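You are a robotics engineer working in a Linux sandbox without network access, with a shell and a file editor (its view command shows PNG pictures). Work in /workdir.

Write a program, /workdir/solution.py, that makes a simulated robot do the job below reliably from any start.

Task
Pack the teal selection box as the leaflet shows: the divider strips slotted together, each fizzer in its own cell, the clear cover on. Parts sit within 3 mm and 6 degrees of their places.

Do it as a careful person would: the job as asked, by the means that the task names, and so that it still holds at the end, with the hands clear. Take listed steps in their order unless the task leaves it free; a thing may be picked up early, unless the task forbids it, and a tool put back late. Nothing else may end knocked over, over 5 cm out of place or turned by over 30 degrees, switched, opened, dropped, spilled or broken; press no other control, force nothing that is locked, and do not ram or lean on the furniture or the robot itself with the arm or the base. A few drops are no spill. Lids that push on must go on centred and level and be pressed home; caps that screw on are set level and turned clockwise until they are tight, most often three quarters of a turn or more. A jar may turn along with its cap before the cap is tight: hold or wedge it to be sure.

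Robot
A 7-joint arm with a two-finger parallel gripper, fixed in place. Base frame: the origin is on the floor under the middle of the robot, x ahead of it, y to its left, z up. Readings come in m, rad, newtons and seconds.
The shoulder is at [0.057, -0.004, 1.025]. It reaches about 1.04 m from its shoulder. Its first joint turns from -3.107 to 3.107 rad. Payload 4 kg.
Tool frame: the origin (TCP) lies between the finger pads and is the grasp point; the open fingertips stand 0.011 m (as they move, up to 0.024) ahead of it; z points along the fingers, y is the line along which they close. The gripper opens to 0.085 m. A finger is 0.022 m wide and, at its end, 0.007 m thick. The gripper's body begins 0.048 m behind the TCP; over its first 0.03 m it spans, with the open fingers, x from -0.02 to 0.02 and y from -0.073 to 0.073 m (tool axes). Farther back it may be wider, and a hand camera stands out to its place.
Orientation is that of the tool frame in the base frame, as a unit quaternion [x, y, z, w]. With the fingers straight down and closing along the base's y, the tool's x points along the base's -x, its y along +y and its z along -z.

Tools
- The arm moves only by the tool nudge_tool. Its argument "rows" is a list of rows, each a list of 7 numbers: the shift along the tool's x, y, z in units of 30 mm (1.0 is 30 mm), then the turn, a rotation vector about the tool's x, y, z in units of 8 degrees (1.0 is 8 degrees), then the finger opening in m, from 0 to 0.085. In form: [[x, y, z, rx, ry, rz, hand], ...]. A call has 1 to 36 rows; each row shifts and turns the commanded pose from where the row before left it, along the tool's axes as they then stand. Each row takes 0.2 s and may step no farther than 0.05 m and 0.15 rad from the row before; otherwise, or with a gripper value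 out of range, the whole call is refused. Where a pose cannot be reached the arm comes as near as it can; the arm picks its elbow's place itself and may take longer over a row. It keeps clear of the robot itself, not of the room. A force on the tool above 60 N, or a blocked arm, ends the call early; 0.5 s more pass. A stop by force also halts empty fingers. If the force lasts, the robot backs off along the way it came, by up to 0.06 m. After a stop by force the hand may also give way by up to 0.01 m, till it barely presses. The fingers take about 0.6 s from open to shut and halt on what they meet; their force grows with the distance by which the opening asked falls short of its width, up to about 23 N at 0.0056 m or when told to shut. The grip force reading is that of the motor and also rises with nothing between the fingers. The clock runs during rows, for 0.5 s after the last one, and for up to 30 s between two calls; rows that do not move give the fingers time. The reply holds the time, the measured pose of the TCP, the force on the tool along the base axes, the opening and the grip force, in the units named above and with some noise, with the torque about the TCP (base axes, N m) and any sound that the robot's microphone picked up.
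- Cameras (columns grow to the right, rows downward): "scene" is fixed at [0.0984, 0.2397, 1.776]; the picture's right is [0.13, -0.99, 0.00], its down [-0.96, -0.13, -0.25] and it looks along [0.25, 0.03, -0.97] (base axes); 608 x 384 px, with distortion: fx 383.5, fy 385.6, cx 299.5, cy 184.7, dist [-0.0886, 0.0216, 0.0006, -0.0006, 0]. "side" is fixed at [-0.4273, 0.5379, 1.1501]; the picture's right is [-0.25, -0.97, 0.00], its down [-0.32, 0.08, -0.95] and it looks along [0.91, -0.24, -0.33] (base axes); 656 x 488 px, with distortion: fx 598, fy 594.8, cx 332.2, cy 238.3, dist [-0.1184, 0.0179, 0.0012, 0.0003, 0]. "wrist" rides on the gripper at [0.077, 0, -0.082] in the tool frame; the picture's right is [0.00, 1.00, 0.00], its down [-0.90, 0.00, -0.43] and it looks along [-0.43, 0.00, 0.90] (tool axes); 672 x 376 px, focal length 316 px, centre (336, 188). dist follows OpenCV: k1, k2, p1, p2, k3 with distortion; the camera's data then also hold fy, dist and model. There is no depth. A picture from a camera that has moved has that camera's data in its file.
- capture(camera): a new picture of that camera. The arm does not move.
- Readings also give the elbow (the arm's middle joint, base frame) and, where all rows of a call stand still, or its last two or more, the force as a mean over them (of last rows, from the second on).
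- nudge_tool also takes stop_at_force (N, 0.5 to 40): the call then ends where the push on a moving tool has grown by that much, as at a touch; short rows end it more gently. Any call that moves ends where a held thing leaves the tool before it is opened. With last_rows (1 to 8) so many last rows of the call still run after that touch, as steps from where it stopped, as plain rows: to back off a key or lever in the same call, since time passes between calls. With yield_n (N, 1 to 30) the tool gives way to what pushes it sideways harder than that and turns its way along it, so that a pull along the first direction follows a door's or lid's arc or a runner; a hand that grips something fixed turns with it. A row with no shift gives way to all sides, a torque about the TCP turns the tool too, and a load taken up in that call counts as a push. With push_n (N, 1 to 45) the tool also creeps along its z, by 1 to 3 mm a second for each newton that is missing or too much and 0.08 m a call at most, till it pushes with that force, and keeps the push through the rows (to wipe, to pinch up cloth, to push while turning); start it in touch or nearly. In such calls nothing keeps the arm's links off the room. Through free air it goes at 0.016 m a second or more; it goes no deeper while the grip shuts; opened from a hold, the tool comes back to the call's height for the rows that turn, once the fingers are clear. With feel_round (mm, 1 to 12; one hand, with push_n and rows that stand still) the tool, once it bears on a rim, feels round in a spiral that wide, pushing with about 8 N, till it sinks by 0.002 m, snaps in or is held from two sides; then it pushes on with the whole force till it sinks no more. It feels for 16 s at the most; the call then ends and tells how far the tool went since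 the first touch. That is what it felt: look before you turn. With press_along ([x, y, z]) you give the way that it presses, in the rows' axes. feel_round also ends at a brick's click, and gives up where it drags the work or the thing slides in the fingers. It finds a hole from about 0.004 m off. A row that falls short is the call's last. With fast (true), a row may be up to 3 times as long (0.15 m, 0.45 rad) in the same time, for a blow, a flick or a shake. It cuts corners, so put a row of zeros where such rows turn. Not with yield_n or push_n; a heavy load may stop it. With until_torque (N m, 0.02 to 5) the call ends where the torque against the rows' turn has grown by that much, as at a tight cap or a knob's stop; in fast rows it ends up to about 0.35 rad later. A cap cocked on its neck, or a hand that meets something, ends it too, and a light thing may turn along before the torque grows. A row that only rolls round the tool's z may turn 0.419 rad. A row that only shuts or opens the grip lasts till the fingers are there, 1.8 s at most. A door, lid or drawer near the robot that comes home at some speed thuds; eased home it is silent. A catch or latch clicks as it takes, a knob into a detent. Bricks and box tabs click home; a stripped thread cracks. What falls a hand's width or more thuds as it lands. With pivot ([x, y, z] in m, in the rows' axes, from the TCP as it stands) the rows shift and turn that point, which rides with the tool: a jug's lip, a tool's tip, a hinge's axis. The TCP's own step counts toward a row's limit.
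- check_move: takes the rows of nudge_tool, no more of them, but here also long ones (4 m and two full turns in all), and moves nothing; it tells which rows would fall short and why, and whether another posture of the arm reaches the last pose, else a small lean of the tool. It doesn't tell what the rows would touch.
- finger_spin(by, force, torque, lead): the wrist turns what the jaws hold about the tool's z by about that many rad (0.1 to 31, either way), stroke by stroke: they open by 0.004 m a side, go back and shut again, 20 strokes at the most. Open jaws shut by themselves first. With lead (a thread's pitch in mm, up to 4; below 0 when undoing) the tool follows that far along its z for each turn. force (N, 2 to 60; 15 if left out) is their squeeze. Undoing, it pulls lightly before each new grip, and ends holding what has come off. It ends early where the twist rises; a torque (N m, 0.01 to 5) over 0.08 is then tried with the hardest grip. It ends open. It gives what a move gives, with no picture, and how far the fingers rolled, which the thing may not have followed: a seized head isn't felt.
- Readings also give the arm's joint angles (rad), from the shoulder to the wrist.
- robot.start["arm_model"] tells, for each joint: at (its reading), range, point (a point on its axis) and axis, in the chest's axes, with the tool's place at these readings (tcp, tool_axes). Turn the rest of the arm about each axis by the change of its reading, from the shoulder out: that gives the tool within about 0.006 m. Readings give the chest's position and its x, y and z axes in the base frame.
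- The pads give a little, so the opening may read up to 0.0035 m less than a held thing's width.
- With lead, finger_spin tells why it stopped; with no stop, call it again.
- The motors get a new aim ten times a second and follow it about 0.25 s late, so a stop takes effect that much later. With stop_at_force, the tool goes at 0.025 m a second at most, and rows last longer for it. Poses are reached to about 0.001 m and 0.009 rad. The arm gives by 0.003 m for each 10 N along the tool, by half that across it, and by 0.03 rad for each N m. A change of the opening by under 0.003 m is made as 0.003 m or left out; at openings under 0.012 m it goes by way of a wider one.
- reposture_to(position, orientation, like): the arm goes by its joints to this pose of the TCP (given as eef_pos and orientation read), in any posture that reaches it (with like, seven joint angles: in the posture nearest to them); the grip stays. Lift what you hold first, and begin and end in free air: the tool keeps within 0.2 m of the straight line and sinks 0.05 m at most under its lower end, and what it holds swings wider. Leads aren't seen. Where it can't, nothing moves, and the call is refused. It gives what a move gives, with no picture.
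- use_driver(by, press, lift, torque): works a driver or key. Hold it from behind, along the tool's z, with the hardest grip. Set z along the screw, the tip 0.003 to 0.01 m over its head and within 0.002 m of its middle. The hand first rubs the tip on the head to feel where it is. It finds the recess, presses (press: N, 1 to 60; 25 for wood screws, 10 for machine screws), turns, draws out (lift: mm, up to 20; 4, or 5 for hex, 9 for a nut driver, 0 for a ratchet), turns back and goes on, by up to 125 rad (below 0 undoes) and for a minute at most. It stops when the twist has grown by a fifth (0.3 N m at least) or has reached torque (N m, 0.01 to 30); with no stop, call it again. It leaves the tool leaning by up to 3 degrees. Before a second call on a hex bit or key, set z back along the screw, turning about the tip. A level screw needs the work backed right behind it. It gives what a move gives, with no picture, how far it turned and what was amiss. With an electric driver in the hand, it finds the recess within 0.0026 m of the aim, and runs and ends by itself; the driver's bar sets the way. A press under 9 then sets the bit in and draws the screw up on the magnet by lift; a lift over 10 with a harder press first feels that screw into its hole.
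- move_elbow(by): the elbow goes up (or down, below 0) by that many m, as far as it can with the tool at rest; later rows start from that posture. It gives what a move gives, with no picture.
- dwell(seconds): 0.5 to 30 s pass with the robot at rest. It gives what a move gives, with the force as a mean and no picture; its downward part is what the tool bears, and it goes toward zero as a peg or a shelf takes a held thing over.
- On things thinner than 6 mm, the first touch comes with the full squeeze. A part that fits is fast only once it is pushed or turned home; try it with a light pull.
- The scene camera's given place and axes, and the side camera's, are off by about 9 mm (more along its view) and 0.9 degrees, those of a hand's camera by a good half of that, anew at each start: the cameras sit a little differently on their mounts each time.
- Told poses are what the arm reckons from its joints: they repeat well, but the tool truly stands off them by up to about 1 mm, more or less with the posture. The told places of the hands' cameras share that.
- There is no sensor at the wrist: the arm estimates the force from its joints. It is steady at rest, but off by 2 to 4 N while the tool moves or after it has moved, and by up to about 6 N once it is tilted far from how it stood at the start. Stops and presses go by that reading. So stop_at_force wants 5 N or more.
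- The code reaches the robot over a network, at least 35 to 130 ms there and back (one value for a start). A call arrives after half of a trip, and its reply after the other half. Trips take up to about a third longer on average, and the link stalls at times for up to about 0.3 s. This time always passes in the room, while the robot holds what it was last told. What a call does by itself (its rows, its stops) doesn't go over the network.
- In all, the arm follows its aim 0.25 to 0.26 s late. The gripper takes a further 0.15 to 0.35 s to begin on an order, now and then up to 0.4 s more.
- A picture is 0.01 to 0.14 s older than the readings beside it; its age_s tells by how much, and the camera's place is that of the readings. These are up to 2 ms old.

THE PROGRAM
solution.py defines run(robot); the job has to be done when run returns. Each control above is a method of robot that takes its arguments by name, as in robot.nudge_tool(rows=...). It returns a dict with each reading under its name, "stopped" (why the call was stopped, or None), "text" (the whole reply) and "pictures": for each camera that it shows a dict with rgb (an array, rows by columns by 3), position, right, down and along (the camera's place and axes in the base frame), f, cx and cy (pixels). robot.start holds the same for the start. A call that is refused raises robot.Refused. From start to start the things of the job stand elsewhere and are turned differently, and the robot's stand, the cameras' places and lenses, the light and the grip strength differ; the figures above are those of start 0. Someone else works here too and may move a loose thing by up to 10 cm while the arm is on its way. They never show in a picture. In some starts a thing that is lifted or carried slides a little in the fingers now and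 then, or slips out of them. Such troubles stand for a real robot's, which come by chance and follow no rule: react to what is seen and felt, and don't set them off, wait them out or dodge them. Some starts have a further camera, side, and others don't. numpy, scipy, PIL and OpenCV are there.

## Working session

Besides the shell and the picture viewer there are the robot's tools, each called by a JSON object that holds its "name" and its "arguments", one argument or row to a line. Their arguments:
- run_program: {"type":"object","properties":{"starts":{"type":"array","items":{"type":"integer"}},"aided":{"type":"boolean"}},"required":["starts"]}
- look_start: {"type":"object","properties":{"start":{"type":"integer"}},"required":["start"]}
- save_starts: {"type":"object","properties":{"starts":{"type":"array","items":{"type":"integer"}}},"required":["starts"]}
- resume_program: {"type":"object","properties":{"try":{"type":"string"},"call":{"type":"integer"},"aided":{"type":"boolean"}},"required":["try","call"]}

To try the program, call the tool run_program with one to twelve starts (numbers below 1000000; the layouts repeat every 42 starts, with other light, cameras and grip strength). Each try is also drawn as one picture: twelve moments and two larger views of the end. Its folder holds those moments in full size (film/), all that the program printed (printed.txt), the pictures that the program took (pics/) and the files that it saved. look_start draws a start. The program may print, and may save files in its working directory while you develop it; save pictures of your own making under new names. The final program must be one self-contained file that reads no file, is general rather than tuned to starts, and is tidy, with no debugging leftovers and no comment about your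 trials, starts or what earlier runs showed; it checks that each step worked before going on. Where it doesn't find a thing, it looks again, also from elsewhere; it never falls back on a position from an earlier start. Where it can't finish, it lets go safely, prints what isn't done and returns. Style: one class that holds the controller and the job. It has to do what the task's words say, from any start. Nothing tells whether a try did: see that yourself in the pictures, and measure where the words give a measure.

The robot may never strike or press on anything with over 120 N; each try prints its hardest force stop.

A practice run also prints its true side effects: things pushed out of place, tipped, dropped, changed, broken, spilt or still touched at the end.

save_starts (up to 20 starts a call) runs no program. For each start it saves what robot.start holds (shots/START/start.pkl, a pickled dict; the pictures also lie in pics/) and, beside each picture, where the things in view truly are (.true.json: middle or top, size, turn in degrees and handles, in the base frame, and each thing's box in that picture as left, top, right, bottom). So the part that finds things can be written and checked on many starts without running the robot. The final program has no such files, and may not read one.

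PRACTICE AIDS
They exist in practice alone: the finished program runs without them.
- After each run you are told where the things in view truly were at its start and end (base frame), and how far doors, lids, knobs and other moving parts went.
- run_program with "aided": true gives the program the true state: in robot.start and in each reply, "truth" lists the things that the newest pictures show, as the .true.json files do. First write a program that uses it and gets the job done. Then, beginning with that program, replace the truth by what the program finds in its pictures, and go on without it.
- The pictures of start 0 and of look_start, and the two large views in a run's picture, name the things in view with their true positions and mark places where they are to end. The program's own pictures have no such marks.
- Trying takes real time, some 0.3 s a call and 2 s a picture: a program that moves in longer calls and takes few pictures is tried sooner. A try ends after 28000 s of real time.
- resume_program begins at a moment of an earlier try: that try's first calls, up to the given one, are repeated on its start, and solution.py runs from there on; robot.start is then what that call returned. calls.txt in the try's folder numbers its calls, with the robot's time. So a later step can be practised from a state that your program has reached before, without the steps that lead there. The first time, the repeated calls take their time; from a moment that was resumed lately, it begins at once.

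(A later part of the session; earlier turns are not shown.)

```bash
cd /workdir; ls; ls runs | tail -30; wc -l src/*.py; cat runs/025_start1006/notes.txt | tail -60
```

```text
dev
pics
runs
shots
solution.py
src
src_old1
src_old2
src_old3
src_old4
start0
021_start1026
021_start1027
021_start1028
021_start1038
021_start1052
021_start1068
022_start1006
023_start1003
023_start1004
023_start1006
023_start1019
023_start1026
023_start1027
023_start1028
023_start1052
023_start1068
024_start1006
024_start1027
025_start1003
025_start1006
025_start1038
025_start1052
025_start1066
025_start12
025_start14
025_start15
025_start20
025_start35
025_start38
025_start41
  279 src/a_head.py
  188 src/b_arm.py
  150 src/c_cam.py
  138 src/d_box.py
  125 src/e_hold.py
  249 src/f_strip.py
  318 src/g_fizz.py
  101 src/h_cover.py
   26 src/z_run.py
 1574 total
73/23 strip grasp 1.16 0.73 <-18.0 0.0 11.8 | 180.00 -0.00 0.00>
76/24 strip left strip <775.8 56.1 769.5 | 0.00 0.00 -47.26> 0.98 <-0.4 0.6 0.0 | -0.00 0.00 0.05> | true-est [-0.80 -1.10 0.50] yaw 0.3 tilt 0/0.0
78/25 strip left strip <775.4 55.7 769.5 | 0.00 0.00 -47.21> 0.93 <0.0 -0.6 0.0 | 0.00 0.00 0.04> | true-est [-0.40 -0.70 0.50] yaw 0.2 tilt 0/0.0
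80/25 at grasp <0.4 0.9 0.7 | -0.00 0.00 -0.08>
81/25 gripped left strip <774.9 55.2 769.7 | 0.12 0.00 -47.21> 0.0026 0.0030 30.70 <17.6 0.0 11.0 | -180.00 -0.13 -0.00> | true-est [0.00 -0.20 0.30] yaw 0.2 tilt 0/0.1
85/26 held left strip <546.5 381.1 836.2 | -0.03 0.22 56.35> 0.99 <-0.3 -0.1 -0.0 | -0.00 0.00 0.03> | true-est [-0.40 -1.10 -1.20] yaw -0.3 tilt 0/0.2
85/26 box 1.00 <-0.0 0.0 0.0 | 0.00 -0.00 -0.13>
87/27 held left strip <547.3 380.3 796.4 | -0.05 0.18 56.22> 0.98 <0.0 0.1 -0.0 | 0.00 -0.00 -0.05> | true-est [-0.30 -1.30 -1.40] yaw -0.2 tilt 0/0.1
87/27 box 0.94 <0.1 -0.0 0.0 | -0.00 -0.00 0.11>
91/27 STOP stopped in row 15: the force on the tool changed by as much as was asked; the commanded pose now lies on the row's line, as far along as the tool got
91/27 short <0.3 -0.2 -2.4 | 0.00 -0.00 0.10> [0.61 0.96 -0.0790 1.23 0.0790 0.96 0.28]
91/27 eased 0.0008 <0.3 -0.2 -0.9 | 0.00 -0.00 0.10> [1.70 0.20 1.30] [0.0200 0.22 0.0900]
93/27 misplacement left strip <546.5 380.5 766.9 | 0.00 0.00 56.11> <0.3 0.2 0.9 | 0.00 0.00 -0.10> | true-est [0.50 -1.50 28.10] yaw -0.1 tilt 0/0.0
95/28 box 0.99 <0.4 0.8 0.0 | -0.00 -0.00 0.10>
97/29 box 0.99 <0.1 -0.1 -0.0 | 0.00 -0.00 -0.01>
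97/29 check 0.98
97/29 misplacement left strip <546.8 380.8 766.4 | -0.03 0.05 56.25> <0.2 0.5 0.4 | 0.00 0.05 -0.05> | true-est [-0.80 -0.80 -0.40] yaw -0.2 tilt 0/0.1
97/29 strip grasp 1.07 0.78 <-18.0 0.0 11.8 | 180.00 -0.00 0.00>
100/30 strip right strip <717.6 85.2 769.5 | 0.00 0.00 -47.23> 0.95 <-0.3 0.5 0.0 | -0.00 0.00 0.08> | true-est [-0.60 -1.20 0.50] yaw 0.2 tilt 0/0.0
102/31 strip right strip <717.3 85.1 769.5 | 0.00 0.00 -47.15> 0.97 <-0.1 -0.2 0.0 | -0.00 0.00 0.08> | true-est [-0.30 -1.10 0.50] yaw 0.2 tilt 0/0.0
104/31 at grasp <-0.8 0.5 0.1 | 0.16 -0.20 0.39>
105/31 gripped right strip <717.1 84.7 769.8 | 0.00 0.00 -47.15> 0.0026 0.0030 30.90 <18.8 0.0 11.6 | 179.83 -0.61 -0.31> | true-est [-0.10 -0.70 0.20] yaw 0.2 tilt 0/0.0
109/32 held right strip <633.6 322.1 835.7 | -0.13 -0.15 56.26> 0.97 <-0.6 -0.2 0.0 | -0.00 0.00 -0.14> | true-est [-0.70 -1.00 -2.70] yaw -0.3 tilt 3/0.2
109/32 box 1.00 <0.1 -0.1 -0.0 | 0.00 -0.00 -0.01>
111/33 held right strip <633.9 322.4 796.3 | -0.13 0.03 56.13> 1.00 <-0.0 0.1 0.0 | 0.00 0.00 -0.08> | true-est [-0.90 -1.40 -2.30] yaw -0.1 tilt 3/0.0
111/33 box 1.00 <-0.4 0.2 -0.0 | 0.00 -0.00 0.00>
115/33 eased 0.0008 <0.5 0.5 -2.4 | -0.18 0.71 0.17> [-0.80 -1.30 6.80] [0.53 -0.21 0.0600]
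117/33 misplacement right strip <634.3 323.1 768.7 | 0.18 -0.74 56.12> <0.6 -0.6 2.7 | -0.18 -0.71 -0.17> | true-est [-1.40 -2.20 25.30] yaw -0.1 tilt 3/0.7
119/34 box 0.98 <0.7 0.7 0.0 | 0.00 -0.00 -0.18>
121/35 box 0.99 <-0.2 -0.1 -0.0 | 0.00 -0.00 -0.02>
121/35 check 0.95
121/35 misplacement right strip <634.5 323.2 766.7 | -0.02 0.05 55.89> <0.4 -0.1 0.7 | -0.00 0.05 -0.20> | true-est [-0.50 -1.20 -0.70] yaw 0.1 tilt 0/0.0
123/36 leads [[0.55 [0.39 0.51 0.76]]]
130/39 fits [[0 0.89 0.92] [0 0.89 0.92] [0 0.89 0.92] [0 0.89 0.92] [0 0.89 0.92] [0 0.89 0.92] [0 0.89 0.92]]
130/39 fizzer heart fizzer <390.9 505.8 763.0 | 0.00 0.00 -42.40> 0.89 | true-est [-0.90 -1.80 0.00] yaw 0.4 tilt 0/0.0
130/39 misplacement heart fizzer <390.9 505.8 763.0 | 0.00 0.00 -42.40> <-173.9 -10.4 3.0 | 0.00 0.00 -8.50> | true-est [-0.90 -1.80 0.00] yaw 0.4 tilt 0/0.0
130/39 grasp 0.96 <390.9 505.8 790.8 | -167.82 65.10 0.00> <-0.0 -0.0 27.8 | 180.00 -0.00 0.00> [0.0331 0.0461 True]
133/40 before grasp heart fizzer <390.7 505.9 763.0 | 0.00 0.00 -42.44> 0.92 <-0.2 -0.0 -0.0 | 0.00 0.00 -0.03> | true-est [-0.70 -1.90 0.00] yaw 0.4 tilt 0/0.0
135/40 at grasp <0.4 0.2 -0.5 | 0.04 0.11 0.02>
136/40 gripped heart fizzer <390.7 505.9 763.3 | 0.00 0.00 -42.44> 0.0333 0.0331 36.70 <-0.4 -0.0 28.3 | 179.96 -0.03 0.17> | true-est [-0.70 -1.90 -0.30] yaw 0.4 tilt 0/0.0
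138/40 STOP stopped in row 8: the held thing left the tool; the commanded pose is now the measured one
138/40 short <-0.0 -0.1 0.3 | -0.26 -0.05 -0.02> [0.85 0.98 0.34 1.00 -0.29 1.21 -1.07]
139/40 LOST heart fizzer <541.4 417.2 836.2 | 173.75 -46.58 0.18>
141/41 box 1.00 <0.0 0.7 -0.0 | 0.00 -0.00 -0.08>
141/41 check heart fizzer 0.0550
150/44 fits [[22 0.56 0.57] [19 0.56 0.57] [160 0.62 0.53] [12 0.47 0.50] [16 0.45 0.48] [16 0.49 0.47] [171 0.51 0.46]]
150/44 fizzer heart fizzer <470.2 430.9 767.0 | -19.37 -14.43 74.44> 0.56 | true-est [2.80 -1.90 -11.00] yaw 178.6 tilt 180/22.5
153/45 leads []
155/46 leads [[0.73 [0.47 0.43 0.76]]]
162/49 fits [[21 0.61 0.58] [17 0.56 0.53] [22 0.53 0.52] [21 0.53 0.52] [156 0.59 0.50] [156 0.58 0.50] [160 0.55 0.47]]
162/49 fizzer heart fizzer <470.3 430.9 758.0 | 19.21 11.21 72.40> 0.61 | true-est [2.70 -1.90 -1.90] yaw -178.8 tilt 180/20.8
164/50 leads [[0.31 [0.43 0.46 0.76]] [0.27 [0.46 0.43 0.76]]]
171/53 fits [[103 0.47 0.47] [103 0.46 0.46] [30 0.45 0.45] [18 0.46 0.45] [78 0.46 0.44] [78 0.45 0.43] [22 0.39 0.39]]
171/53 fizzer heart fizzer <464.4 430.5 762.3 | -27.27 -109.74 -68.41> 0.47 | true-est [8.60 -1.50 -6.30] yaw 64.8 tilt 180/102.9
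179/56 fits [[23 0.53 0.51] [16 0.48 0.50] [22 0.52 0.50] [156 0.58 0.50] [156 0.58 0.49] [25 0.41 0.41] [17 0.42 0.39]]
179/56 fizzer heart fizzer <470.1 430.4 766.1 | -18.75 -15.37 74.89> 0.53 | true-est [2.90 -1.40 -10.10] yaw 178.0 tilt 180/22.5
181/57 leads []
183/58 leads [[0.43 [0.82 0.16 0.76]] [0.42 [0.78 0.14 0.76]] [0.28 [0.48 0.42 0.76]]]
190/61 fits [[90 0.24 0.24] [90 0.22 0.22] [0 0.24 0.21] [0 0.24 0.21] [0 0.24 0.21] [90 0.24 0.18] [90 0.24 0.18]]
190/61 fizzer heart fizzer <777.9 140.1 766.0 | -87.27 31.68 -42.58> 0.24 | true-est [-304.90 288.90 -10.10] yaw -58.8 tilt 180/90.0
```

```bash
cd /workdir; cat src/a_head.py src/b_arm.py
```

```text
"""Pack the selection box: slot the dividers in, fill the cells, put the cover on.

Everything is found with the hand camera, whose mount is first calibrated on the box.
Poses are 4x4 matrices in the base frame, lengths are in metres.
"""
from contextlib import suppress
from functools import partial
from types import SimpleNamespace

import cv2
import numpy as np
from scipy.optimize import least_squares
from scipy.spatial.transform import Rotation

MM = 0.001
DEG = np.pi / 180
UP = np.array([0.0, 0.0, 1.0])

# The work place. Heights are above the table top.
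TABLE = 0.74
BOARD = 0.0075
CLEAR, CLEAR_OF_FIZZERS = 0.068, 0.048
SURVEY, SURVEY_LADEN = 0.42, 0.26
WIDE, SCOOP, NARROW = 0.085, 0.044, 0.012
HOPELESS = 100

# The hand camera's nominal place and axes (right, down, along) in the tool frame.
CAMERA = np.array([[0, -0.90283, -0.43, 0.077],
                   [1, 0, 0, 0],
                   [0, -0.43, 0.90283, -0.0817],
                   [0, 0, 0, 1]])

# The box: origin on the table under its middle, label on the -y wall.
TRAY = np.array([0.107, 0.056])
RIM, PLINTH, FLOOR = 0.028, 0.008, 0.004
PITCH = np.array([0.052, 0.053])

# The strips in the leaflet's order: origin in the middle of the top edge.
# Their length, where they stand in the rack, and their place in the box (x, turn in degrees).
LONG, SHORT, STRIP_HEIGHT, STRIP_THICK = 0.206, 0.104, 0.022, 0.003
STRIPS = {"long strip": (LONG, (0, 0), (0, 0)),
          "middle strip": (SHORT, (-0.061, -0.023), (0, 90)),
          "left strip": (SHORT, (0.061, -0.023), (-PITCH[0], 90)),
          "right strip": (SHORT, (0, -0.046), (PITCH[0], 90))}

# What the fingers have to keep off as they take a strip, as blocks in the rack's frame and in the box's.
RACK_BLOCKS = [[(-0.12, -0.062, -0.04), (0.12, 0.14, -STRIP_HEIGHT)]] + [
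    np.add([(-0.008, -0.006, -0.04), (0.008, 0.006, -0.014)], (x + side * 0.375 * length, y, 0))
    for length, (x, y), _ in STRIPS.values() for side in (1, -1)]
BOX_BLOCKS = [[(-1, -1, -0.02), (1, 1, 0)], [(*-TRAY, -0.02), (*TRAY, FLOOR)]] + [
    np.sort(np.multiply([(*inner, -0.02), (*TRAY + out, top)], (side, side, 1)), axis=0)
    for inner in (TRAY * (-1, 1) - 0.004, TRAY * (1, -1) - 0.004) for out, top in ((0, RIM), (0.005, PLINTH)) for side in (1, -1)]

# The fizzers in the leaflet's order: origin in the middle, axes as the box's once packed.
# Their cell, colour (as chroma), symmetry, the line to close the fingers along, and how far
# they turn as the fingers open (both in degrees).
FIZZERS = {"heart": ((-1.5, 0.5), (0.35, 0.15), 1, 90, -4),
           "star": ((-0.5, 0.5), (0.06, -0.54), 5, 90, 0),
           "egg": ((0.5, 0.5), (-0.27, 0.27), 1, 0, 0),
           "round": ((1.5, 0.5), (0.3, -0.31), 12, 0, 0),
           "clover": ((-1.5, -0.5), (-0.34, -0.235), 4, 45, 0),
           "flower": ((-0.5, -0.5), (0.105, 0.36), 6, 0, -3),
           "square": ((0.5, -0.5), (0.55, 0.02), 4, 0, 0),
           "hexagon": ((1.5, -0.5), (-0.02, 0.01), 6, 0, 0)}
TALL = 0.032
SET_DOWN_LEANS = np.array([-20, 10, 55]) * DEG

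# The cover: origin in the middle of its lower edge, with a ribbon across and a bow on top.
COVER = np.array([0.11, 0.059])
COVER_HEIGHT, RIBBON, BOW = 0.0352, 0.005, 0.018

# The leaflet: origin in the middle of its lower edge, leaning back along +y.
LEAFLET_WIDTH, LEAFLET_SLOPE = 0.42, 54 * DEG


def pose(x=0.0, y=0.0, z=0.0, yaw=0.0):
    c, s = np.cos(yaw), np.sin(yaw)
    return np.array([[c, -s, 0, x], [s, c, 0, y], [0, 0, 1, z], [0, 0, 0, 1]], float)


def turn(rotvec):
    out = np.eye(4)
    out[:3, :3] = cv2.Rodrigues(np.array(rotvec, float))[0]
    return out


def rotvec(frame):
    return Rotation.from_matrix(frame[:3, :3]).as_rotvec()


def inverse(frame):
    out = np.eye(4)
    out[:3, :3] = frame[:3, :3].T
    out[:3, 3] = -out[:3, :3] @ frame[:3, 3]
    return out


def apply(frame, points):
    return np.asarray(points, float) @ frame[:3, :3].T + frame[:3, 3]


def shifted(frame, by):
    out = frame.copy()
    out[:3, 3] += by
    return out


def nudged(frame, step):
    """The frame shifted by step[:3] and turned about its origin by step[3:], in base axes."""
    out = turn(step[3:]) @ frame
    out[:3, 3] = frame[:3, 3] + step[:3]
    return out


def wrap(angle, period=2 * np.pi):
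    return (angle + period / 2) % period - period / 2


def yaw_of(frame):
    return np.arctan2(frame[1, 0], frame[0, 0])


def tilt_of(frame):
    return np.arccos(np.clip(frame[2, 2], -1, 1))


def hand_pose(point, heading, lean=0.0):
    """Fingers down at a point, the camera looking along the heading."""
    return pose(*point, heading) @ np.diag([-1.0, 1, -1, 1]) @ turn([0, lean, 0])


def righted(tool, most):
    """The tool's pose with no more than this lean."""
    axis, lean = np.cross(UP, tool[:3, 2]), np.arccos(np.clip(-tool[2, 2], -1, 1))
    return tool if lean <= most else nudged(tool, np.r_[0, 0, 0, axis / np.sin(lean) * (lean - most)])


def heading_of(tool):
    ahead = np.cross(tool[:3, 1], UP) - tool[:3, 0]
    return np.arctan2(ahead[1], ahead[0])


def finger_reach(opening):
    """How far the fingertips stand ahead of the TCP."""
    return np.sqrt(0.057 ** 2 - (opening / 2 - 0.005) ** 2) - 0.0325


def pinch(along, depth, lean, width):
    """The tool's pose with the fingers shut to a width, their tips down to a depth, leaning along x."""
    return hand_pose((along, 0, depth + 0.011 * np.sin(lean)), 0, lean) @ pose(z=-finger_reach(width))


def rolled(angle):
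    """A strip's roll about its middle line."""
    return pose(z=-STRIP_HEIGHT / 2) @ turn([angle, 0, 0]) @ pose(z=STRIP_HEIGHT / 2)


def hand_blocks(opening):
    """The hand as blocks in the tool frame, each by two opposite corners."""
    tip, half = finger_reach(opening), opening / 2
    side = np.array([[(-0.011, half, tip - 0.036), (0.011, half + 0.007, tip)],
                     [(-0.013, 0, -0.048), (0.013, half + 0.022, tip - 0.04)],
                     [(-0.02, 0, -0.078), (0.02, 0.06 + 0.3 * half, -0.048)],
                     [(-0.058, 0, -0.11), (0.1, 0.02, -0.075)],
                     [(0.04, 0, -0.15), (0.09, 0.045, -0.13)],
                     [(-0.04, 0, -0.2), (0.04, 0.04, -0.09)],
                     [(-0.04, 0, -0.32), (0.04, 0.04, -0.26)]])
    return np.sort(np.vstack([side, side * [1, -1, 1]]), axis=1)


def corners(blocks):
    return np.asarray(blocks)[..., grid(*[(0, 1)] * 3), (0, 1, 2)].reshape(-1, 3)


def gap(points, frame, blocks):
    """The least distance from points to blocks that are given in a frame; below zero inside."""
    local, blocks = apply(inverse(frame), points)[:, None], np.reshape(blocks, (-1, 2, 3))
    beyond = np.maximum(blocks[:, 0] - local, local - blocks[:, 1])
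    return (np.linalg.norm(np.maximum(beyond, 0), axis=2) + np.minimum(beyond.max(2), 0)).min()


def grid(*axes):
    return np.stack(np.meshgrid(*axes, indexing="ij"), -1).reshape(-1, len(axes))


def ramp(value, low, high):
    return np.clip((value - low) / (high - low), 0, 1)


def sample(image, pixels):
    pixels = pixels.astype(np.float32)
    return cv2.remap(image, pixels[..., 0], pixels[..., 1], cv2.INTER_LINEAR)


def segments(lines):
    """Points, tangents and outward directions along (start, end, outward, count) lines."""
    parts = [(np.linspace(a, b, n), np.tile(np.subtract(b, a), (n, 1)), np.tile(out, (n, 1)))
             for a, b, out, n in lines]
    return [np.vstack(column).astype(float) for column in zip(*parts)]


def box_sides(half, low, high, eye, axes=(0, 1)):
    """The lines that bound a block as seen from a point: the foot of near sides, the top of far ones."""
    lines = []
    for axis, side in grid(axes, (1, -1)):
        out, span = np.eye(3)[axis] * side, np.eye(3)[1 - axis] * max(half[1 - axis] - 0.004, 0.0007)
        middle = out * half[axis] + UP * (low if eye @ out > half[axis] else high)
        lines.append((middle - span, middle + span, out, 6 + int(half[1 - axis] / 0.0026)))
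    return segments(lines)


def block_outline(block, eye):
    """The edges of a block that bound it as seen from a point."""
    lines = []
    for axis, first, second in grid(range(3), (0, 1), (0, 1)):
        sides, along = np.roll((0, first, second), axis), np.eye(3)[axis]
        start, span, out = block[sides, (0, 1, 2)], along * (block[1] - block[0]), (2 * sides - 1) * (1 - along)
        if np.sum(out * (eye - start) > 0) == 1:
            lines.append((start + span * 0.04, start + span * 0.96, out, 4 + int(span.sum() / 0.006)))
    return segments(lines)


# Each cue gives, for colours, a signal that falls across the thing's outline, and how much
# a colour looks like the thing.
def teal_cue(rgb, least=0.02):
    r, g, b = np.moveaxis(rgb, -1, 0)
    return (g + b) / 2 - r, ramp((np.minimum(g, b) - r) / (r + g + b + 12), least, least + 0.07)


def white_cue(rgb):
    low, high = rgb.min(-1), rgb.max(-1)
    return low, ramp((high - low) / (high + 8), 0.32, 0.18) * ramp(low, 35, 60)


def haze_cue(rgb):
    return rgb[..., 2], np.ones(rgb.shape[:-1])


def contrast(rgb):
    """Colours along a line, with shading played down."""
    grey = rgb.mean(-1, keepdims=True)
    return (rgb - 0.67 * grey) * 110 / (grey.mean(-2, keepdims=True) + 30)


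def chroma(rgb):
    logs = np.log(np.maximum(rgb, 0) + 10)
    return logs[..., ::2] - logs[..., 1:2]


def enclosure(rgb):
    """For each cell of a plan view, the share of directions in which an edge lies 6 to 13 cells away."""
    slopes, light = np.stack(np.gradient(rgb, axis=(0, 1)), -1), cv2.blur(rgb.mean(2), (9, 9)) + 20
    offsets, total = np.moveaxis(np.mgrid[-13:14, -13:14], 0, -1), 0
    for angle in np.arange(12) * 30 * DEG:
        out, across = pose(yaw=angle)[:2, :2]
        spoke = (offsets @ out > 6) & (np.abs(offsets @ across) < 0.7)
        edge = ramp(np.linalg.norm(slopes @ out, axis=2) / light, 0.06, 0.16)
        total = total + cv2.dilate(edge, spoke.astype(np.uint8), borderValue=0) / 12
    return cv2.GaussianBlur(total, (0, 0), 1)


def fizzer_outline(name):
    t = np.arange(60) * 6 * DEG
    sin, cos = np.sin(t), np.cos(t)
    if name == "heart":
        return np.c_[18.3 * sin ** 3, 2.9 + 1.145 * np.cos(np.outer(t, (1, 2, 3, 4))) @ (13, -5, -2, -1)] * MM
    if name == "egg":
        return np.c_[15 * sin * (1 - 0.16 * cos), 18.9 * cos] * MM
    radius = {"star": 15.7 + 4.25 * np.cos(5 * t), "round": 17.4, "clover": 15.8 + 3 * np.cos(4 * t),
              "flower": 15.75 + 2.7 * np.cos(6 * t), "square": 15.45 / (sin ** 6 + cos ** 6) ** (1 / 6),
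              "hexagon": 16.9 / np.cos(t % (60 * DEG) - 30 * DEG)}[name]
    return np.c_[radius * sin, radius * cos] * MM


def fizzer_rings(name):
    """The outline at the flat foot, and at three heights of the rounded top."""
    outline = fizzer_outline(name)
    return np.array([np.c_[outline * scale, np.full(len(outline), TALL / 2 - depth)]
                     for depth, scale in ((TALL, 1), (0.0055, 1), (0.0018, 0.93), (0, 0.79))])


class Packer:
    def __init__(self, robot):
        self.robot = robot
        self.reading = robot.start
        self.opening = WIDE
        model = robot.start["arm_model"]
        joints = np.array(model["point"])
        self.shoulder = np.r_[joints[0, :2], joints[1, 2]] + robot.start["chest position"]
        self.links = np.linalg.norm(joints[[3, 5]] - joints[[1, 3]], axis=1)
        self.hand_length = np.linalg.norm(joints[5] - model["tcp"])

        self.mount, self.bias, self.white = np.zeros(6), np.zeros(3), np.zeros(2)
        self.aimed = self.tool
        self.box = self.leaflet = self.rack = None
        self.part = self.held = None
        self.strips = [self.new_part(name, corners([(-length / 2, -STRIP_THICK / 2, -STRIP_HEIGHT), (length / 2, STRIP_THICK / 2, 0)]),
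                                     pose(x, 0, FLOOR + STRIP_HEIGHT, yaw * DEG), 2, self.seek_strip,
                                     play=(0.003, 0.001, 0, 0, 0, 0.01), length=length, rack=rack)
                       for name, (length, rack, (x, yaw)) in STRIPS.items()]
        self.fizzers = [self.new_part(name + " fizzer", fizzer_rings(name).reshape(-1, 3),
                                      pose(*PITCH * cell, FLOOR + TALL / 2), symmetry, self.seek_fizzer,
                                      shape=name, colour=np.array(colour), closing=closing * DEG, twist=twist * DEG, spot=None)
                        for name, (cell, colour, symmetry, closing, twist) in FIZZERS.items()]
        self.cover = self.new_part("cover", corners([(*-COVER, 0), (*COVER, COVER_HEIGHT)]), pose(z=PLINTH), 2,
                                   self.seek_cover, play=(0.002, 0.001, 0.002, 0.01, 0.03, 0.02))

    @staticmethod
    def new_part(name, points, place, symmetry, seek, **more):
        """A part: its hull, its place in the box, the turns that leave it alike, and how its outline is sought."""
        turns = [pose(yaw=2 * np.pi * k / symmetry) for k in range(symmetry)]
        return SimpleNamespace(name=name, points=points, place=place, turns=turns, seek=seek,
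                               frame=None, packed=False, misses=[], **more)

    # ------------------------------------------------------------------ the arm

    @property
    def tool(self):
        out = np.eye(4)
        out[:3, :3] = Rotation.from_quat(self.reading["orientation"]).as_matrix()
        out[:3, 3] = self.reading["eef_pos"] + self.bias
        return out

    def stretch(self, tool):
        """From the shoulder to the wrist."""
        return apply(tool, (0, 0, -self.hand_length)) - self.shoulder

    def spare_reach(self, tool):
        return self.links.sum() - np.linalg.norm(self.stretch(tool))

    def wrist(self, tool):
        """How far the wrist is bent down, and how far it is rolled, at a pose with the elbow up."""
        (upper, fore), stretch = self.links, self.stretch(tool)
        length, side = np.linalg.norm(stretch), np.cross(UP, stretch) / np.hypot(*stretch[:2])
        droop = np.arccos(np.clip((length ** 2 + fore ** 2 - upper ** 2) / (2 * length * fore), -1, 1))
        forearm = apply(turn(side * droop), stretch / length)
        axis = np.cross(forearm, tool[:3, 2])
        return np.arctan2(axis @ side, forearm @ tool[:3, 2]), np.arctan2(axis @ tool[:3, 0], -axis @ tool[:3, 1])

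    def strain(self, tool):
        """A cost that grows as a pose nears the ends of the arm's reach or of the wrist's range."""
        spare = min(map(self.spare_reach, (tool, tool @ pose(z=-0.05), shifted(tool, UP * 0.04))))
        bend, roll = np.abs(np.subtract(self.wrist(tool), (68 * DEG, 0)))
        return (0.3 * roll + 4 * ramp(roll, 140 * DEG, 170 * DEG) + 2 * ramp(spare, 0.02, 0.008) + 3 * ramp(bend, 35 * DEG, 46 * DEG)
                + HOPELESS * (ramp(spare, 0.008, 0.002) + ramp(bend, 46 * DEG, 56 * DEG) + ramp(spare, 0.4, 0.5)))

    def back_gap(self, points):
        """How far points are from the leaflet and from the things that stand beside it."""
        if self.leaflet is None:
            return np.inf
        half = LEAFLET_WIDTH / 2
        return min(gap(points, self.leaflet @ turn([LEAFLET_SLOPE, 0, 0]), [(-half, 0, -0.04), (half, 0.33, 0)]),
                   gap(points, self.leaflet, [(0.33, 0.01, -0.1), (0.8, 0.4, 0.15), (-0.8, 0.01, -0.1), (-0.33, 0.4, 0.02)]))

    def crowding(self, tool, opening, part):
        """A cost that grows as the hand comes near anything but this part, or near a grasp that missed it."""
        blocks = hand_blocks(opening)
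        hand = apply(tool, corners(blocks))
        below = min(hand[:, 2].min() - TABLE - BOARD, gap(hand, self.box, [(*-TRAY, 0), (*TRAY, RIM)]))
        beside = [self.back_gap(hand)] + [gap([other.spot], tool, blocks) - 0.021 for other in self.fizzers
                                          if other is not part and other.spot is not None]
        if self.cover is not part and self.cover.frame is not None:
            beside += [gap(hand, self.cover.frame, self.cover.points[[0, -1]]),
                       gap(apply(self.cover.frame, self.cover.points), tool, blocks)]
        missed = sum(np.abs((tool - miss) * (1, 1, 1, 50)).max() < 0.25 for miss in part.misses)
        return (3000 * (self.snags(tool, opening, part) if part in self.strips else max(0.0008 - below, 0))
                + 2000 * max(0.001 - min(beside), 0) + 2 * ramp(min(beside), 0.008, 0.001) + 3 * missed)

    def turn_to(self, goal):
        """The turn about the vertical that takes the hand to a pose within the wrist's range."""
        tool, roll = self.tool, self.reading["joint angles"][6]
        short = wrap(heading_of(goal) - heading_of(tool))
        end = roll + wrap(self.wrist(tool)[1] - roll) + short
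        end += wrap(self.wrist(goal)[1] - end)
        return short - 2 * np.pi * np.sign(end) if abs(end) > 185 * DEG else short

    def untwist(self):
        """Gets the arm out of a posture with the shoulder or the wrist turned over, which leaves its joints no room."""
        joints, stretch = self.reading["joint angles"], self.stretch(self.tool)
        bearing = np.arctan2(stretch[1], stretch[0])
        if joints[1] < 0 and abs(wrap(joints[0] - bearing)) > 1.2 or abs(joints[4]) > 2.2:
            self.note("UNTWIST", joints)
            self.move(shifted(self.tool, UP * max(TABLE + 0.15 - self.tool[2, 3], 0)))
            free = hand_pose((0.48 * np.cos(bearing), 0.48 * np.sin(bearing), TABLE + 0.32), bearing - np.pi)
            self.move(shifted(self.tool, free[:3, 3] - self.tool[:3, 3]))
            with suppress(self.robot.Refused):
                self.reading = self.robot.reposture_to(position=free[:3, 3].tolist(),
                                                       orientation=Rotation.from_matrix(free[:3, :3]).as_quat().tolist(),
                                                       like=[float(bearing), 0.3, 0, 1.5, 0, 1.3, 0])
            self.aimed = self.tool
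            self.note("untwisted", self.reading["joint angles"], self.reading["time_s"])

    def raise_elbow(self):
        """Brings the elbow back up if it has swung to a side."""
        stretch, elbow = self.stretch(self.tool), self.reading["elbow"] - self.shoulder
        side = np.cross(UP, stretch) / np.hypot(*stretch[:2])
        if abs(elbow @ side) > max(0.35 * elbow @ np.cross(stretch, side) / np.linalg.norm(stretch), 0.04):
            self.reading = self.robot.move_elbow(by=0.4)

    def line(self, start, goal, step, spin=None):
        """Poses along a straight line, drawn in where the arm would be stretched out."""
        spin = wrap(heading_of(goal) - heading_of(start)) if spin is None else spin
        rest = rotvec(inverse(pose(yaw=spin) @ start) @ goal)
        shift = goal[:3, 3] - start[:3, 3]
        count = int(max(np.linalg.norm(shift) / step, (abs(spin) + np.linalg.norm(rest)) / 0.14)) + 1
        way = []
        for share in np.arange(1, count + 1) / count:
            now = pose(yaw=spin * share) @ start @ turn(rest * share)
            now[:3, 3] = start[:3, 3] + shift * share
            way.append(shifted(now, self.stretch(now) * (1.5, 1.5, 0) * min(self.spare_reach(now) - 0.005, 0)))
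        return way

    def follow(self, way, **options):
        """Takes the tool through these poses; false if it was stopped or fell short."""
        for first in range(0, len(way), 30):
            rows = []
            for now in way[first:first + 30]:
                delta, self.aimed = inverse(self.aimed) @ now, now
                count = int(max(np.linalg.norm(delta[:3, 3]) / 0.049, np.linalg.norm(rotvec(delta)) / 0.149)) + 1
                rows += [[*(delta[:3, 3] / 0.03 / count), *(rotvec(delta) / (8 * DEG) / count), self.opening]] * count
            self.reading = self.robot.nudge_tool(rows=np.array(rows[:36], float).tolist(), **options)
            error = np.r_[self.tool[:3, 3] - self.aimed[:3, 3], rotvec(self.tool @ inverse(self.aimed))]
            if self.reading["stopped"] or np.linalg.norm(error[:3]) > 0.006 or np.linalg.norm(error[3:]) > 0.05:
                self.note("short", inverse(self.aimed) @ self.tool, self.reading["joint angles"])
                self.aimed = self.tool
                return False
        if not options:
            self.aimed = nudged(self.aimed, 0.4 * error)
        return True

    def move(self, *goals, step=0.02, **options):
        way = [self.aimed]
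        for goal in goals:
            way += self.line(way[-1], goal, step)
        return self.follow(way[1:], **options)

    def travel(self, goal, step=0.035):
        """Up until the hand and its load pass over everything, across with the turn that the wrist allows, and down."""
        self.untwist()
        start, spin = self.aimed, self.turn_to(goal)
        clear = CLEAR_OF_FIZZERS if self.part in self.fizzers else CLEAR
        points = corners(hand_blocks(self.opening))
        if self.part is not None:
            points = np.vstack([points, apply(self.held, self.part.points)])
        for top in min(start[2, 3], goal[2, 3]) + np.arange(35) * 0.01:
            high, over = (shifted(end, UP * max(top - end[2, 3], 0)) for end in (start, goal))
            ends = [righted(end, 25 * DEG) if abs(spin) > 20 * DEG else end for end in (high, over)]
            across = self.line(high, ends[0], step)[:-1] + self.line(*ends, step, spin) + self.line(ends[1], over, step)
            swept = np.vstack([apply(tool, points) for tool in [high] + across])
            if swept[:, 2].min() > TABLE + clear and self.back_gap(swept) > 0.006:
                break
        legs = [list(leg) for leg in np.array_split(across, int(abs(spin) / (100 * DEG)) + 1)]
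        if top > start[2, 3] + MM:
            legs[0] = self.line(start, high, step / 2) + legs[0]
        if top > goal[2, 3] + MM:
            legs[-1] += self.line(over, goal, step / 2)
            legs[-1] += legs[-1][-1:]
        for leg in legs:
            self.raise_elbow()
            if not self.follow(leg):
                return False
        return True

    def grip(self, opening):
        self.opening = float(np.clip(opening, 0, WIDE))
        self.reading = self.robot.nudge_tool(rows=[[0] * 6 + [self.opening]] * 2)
        return self.reading["grip_width"]
```

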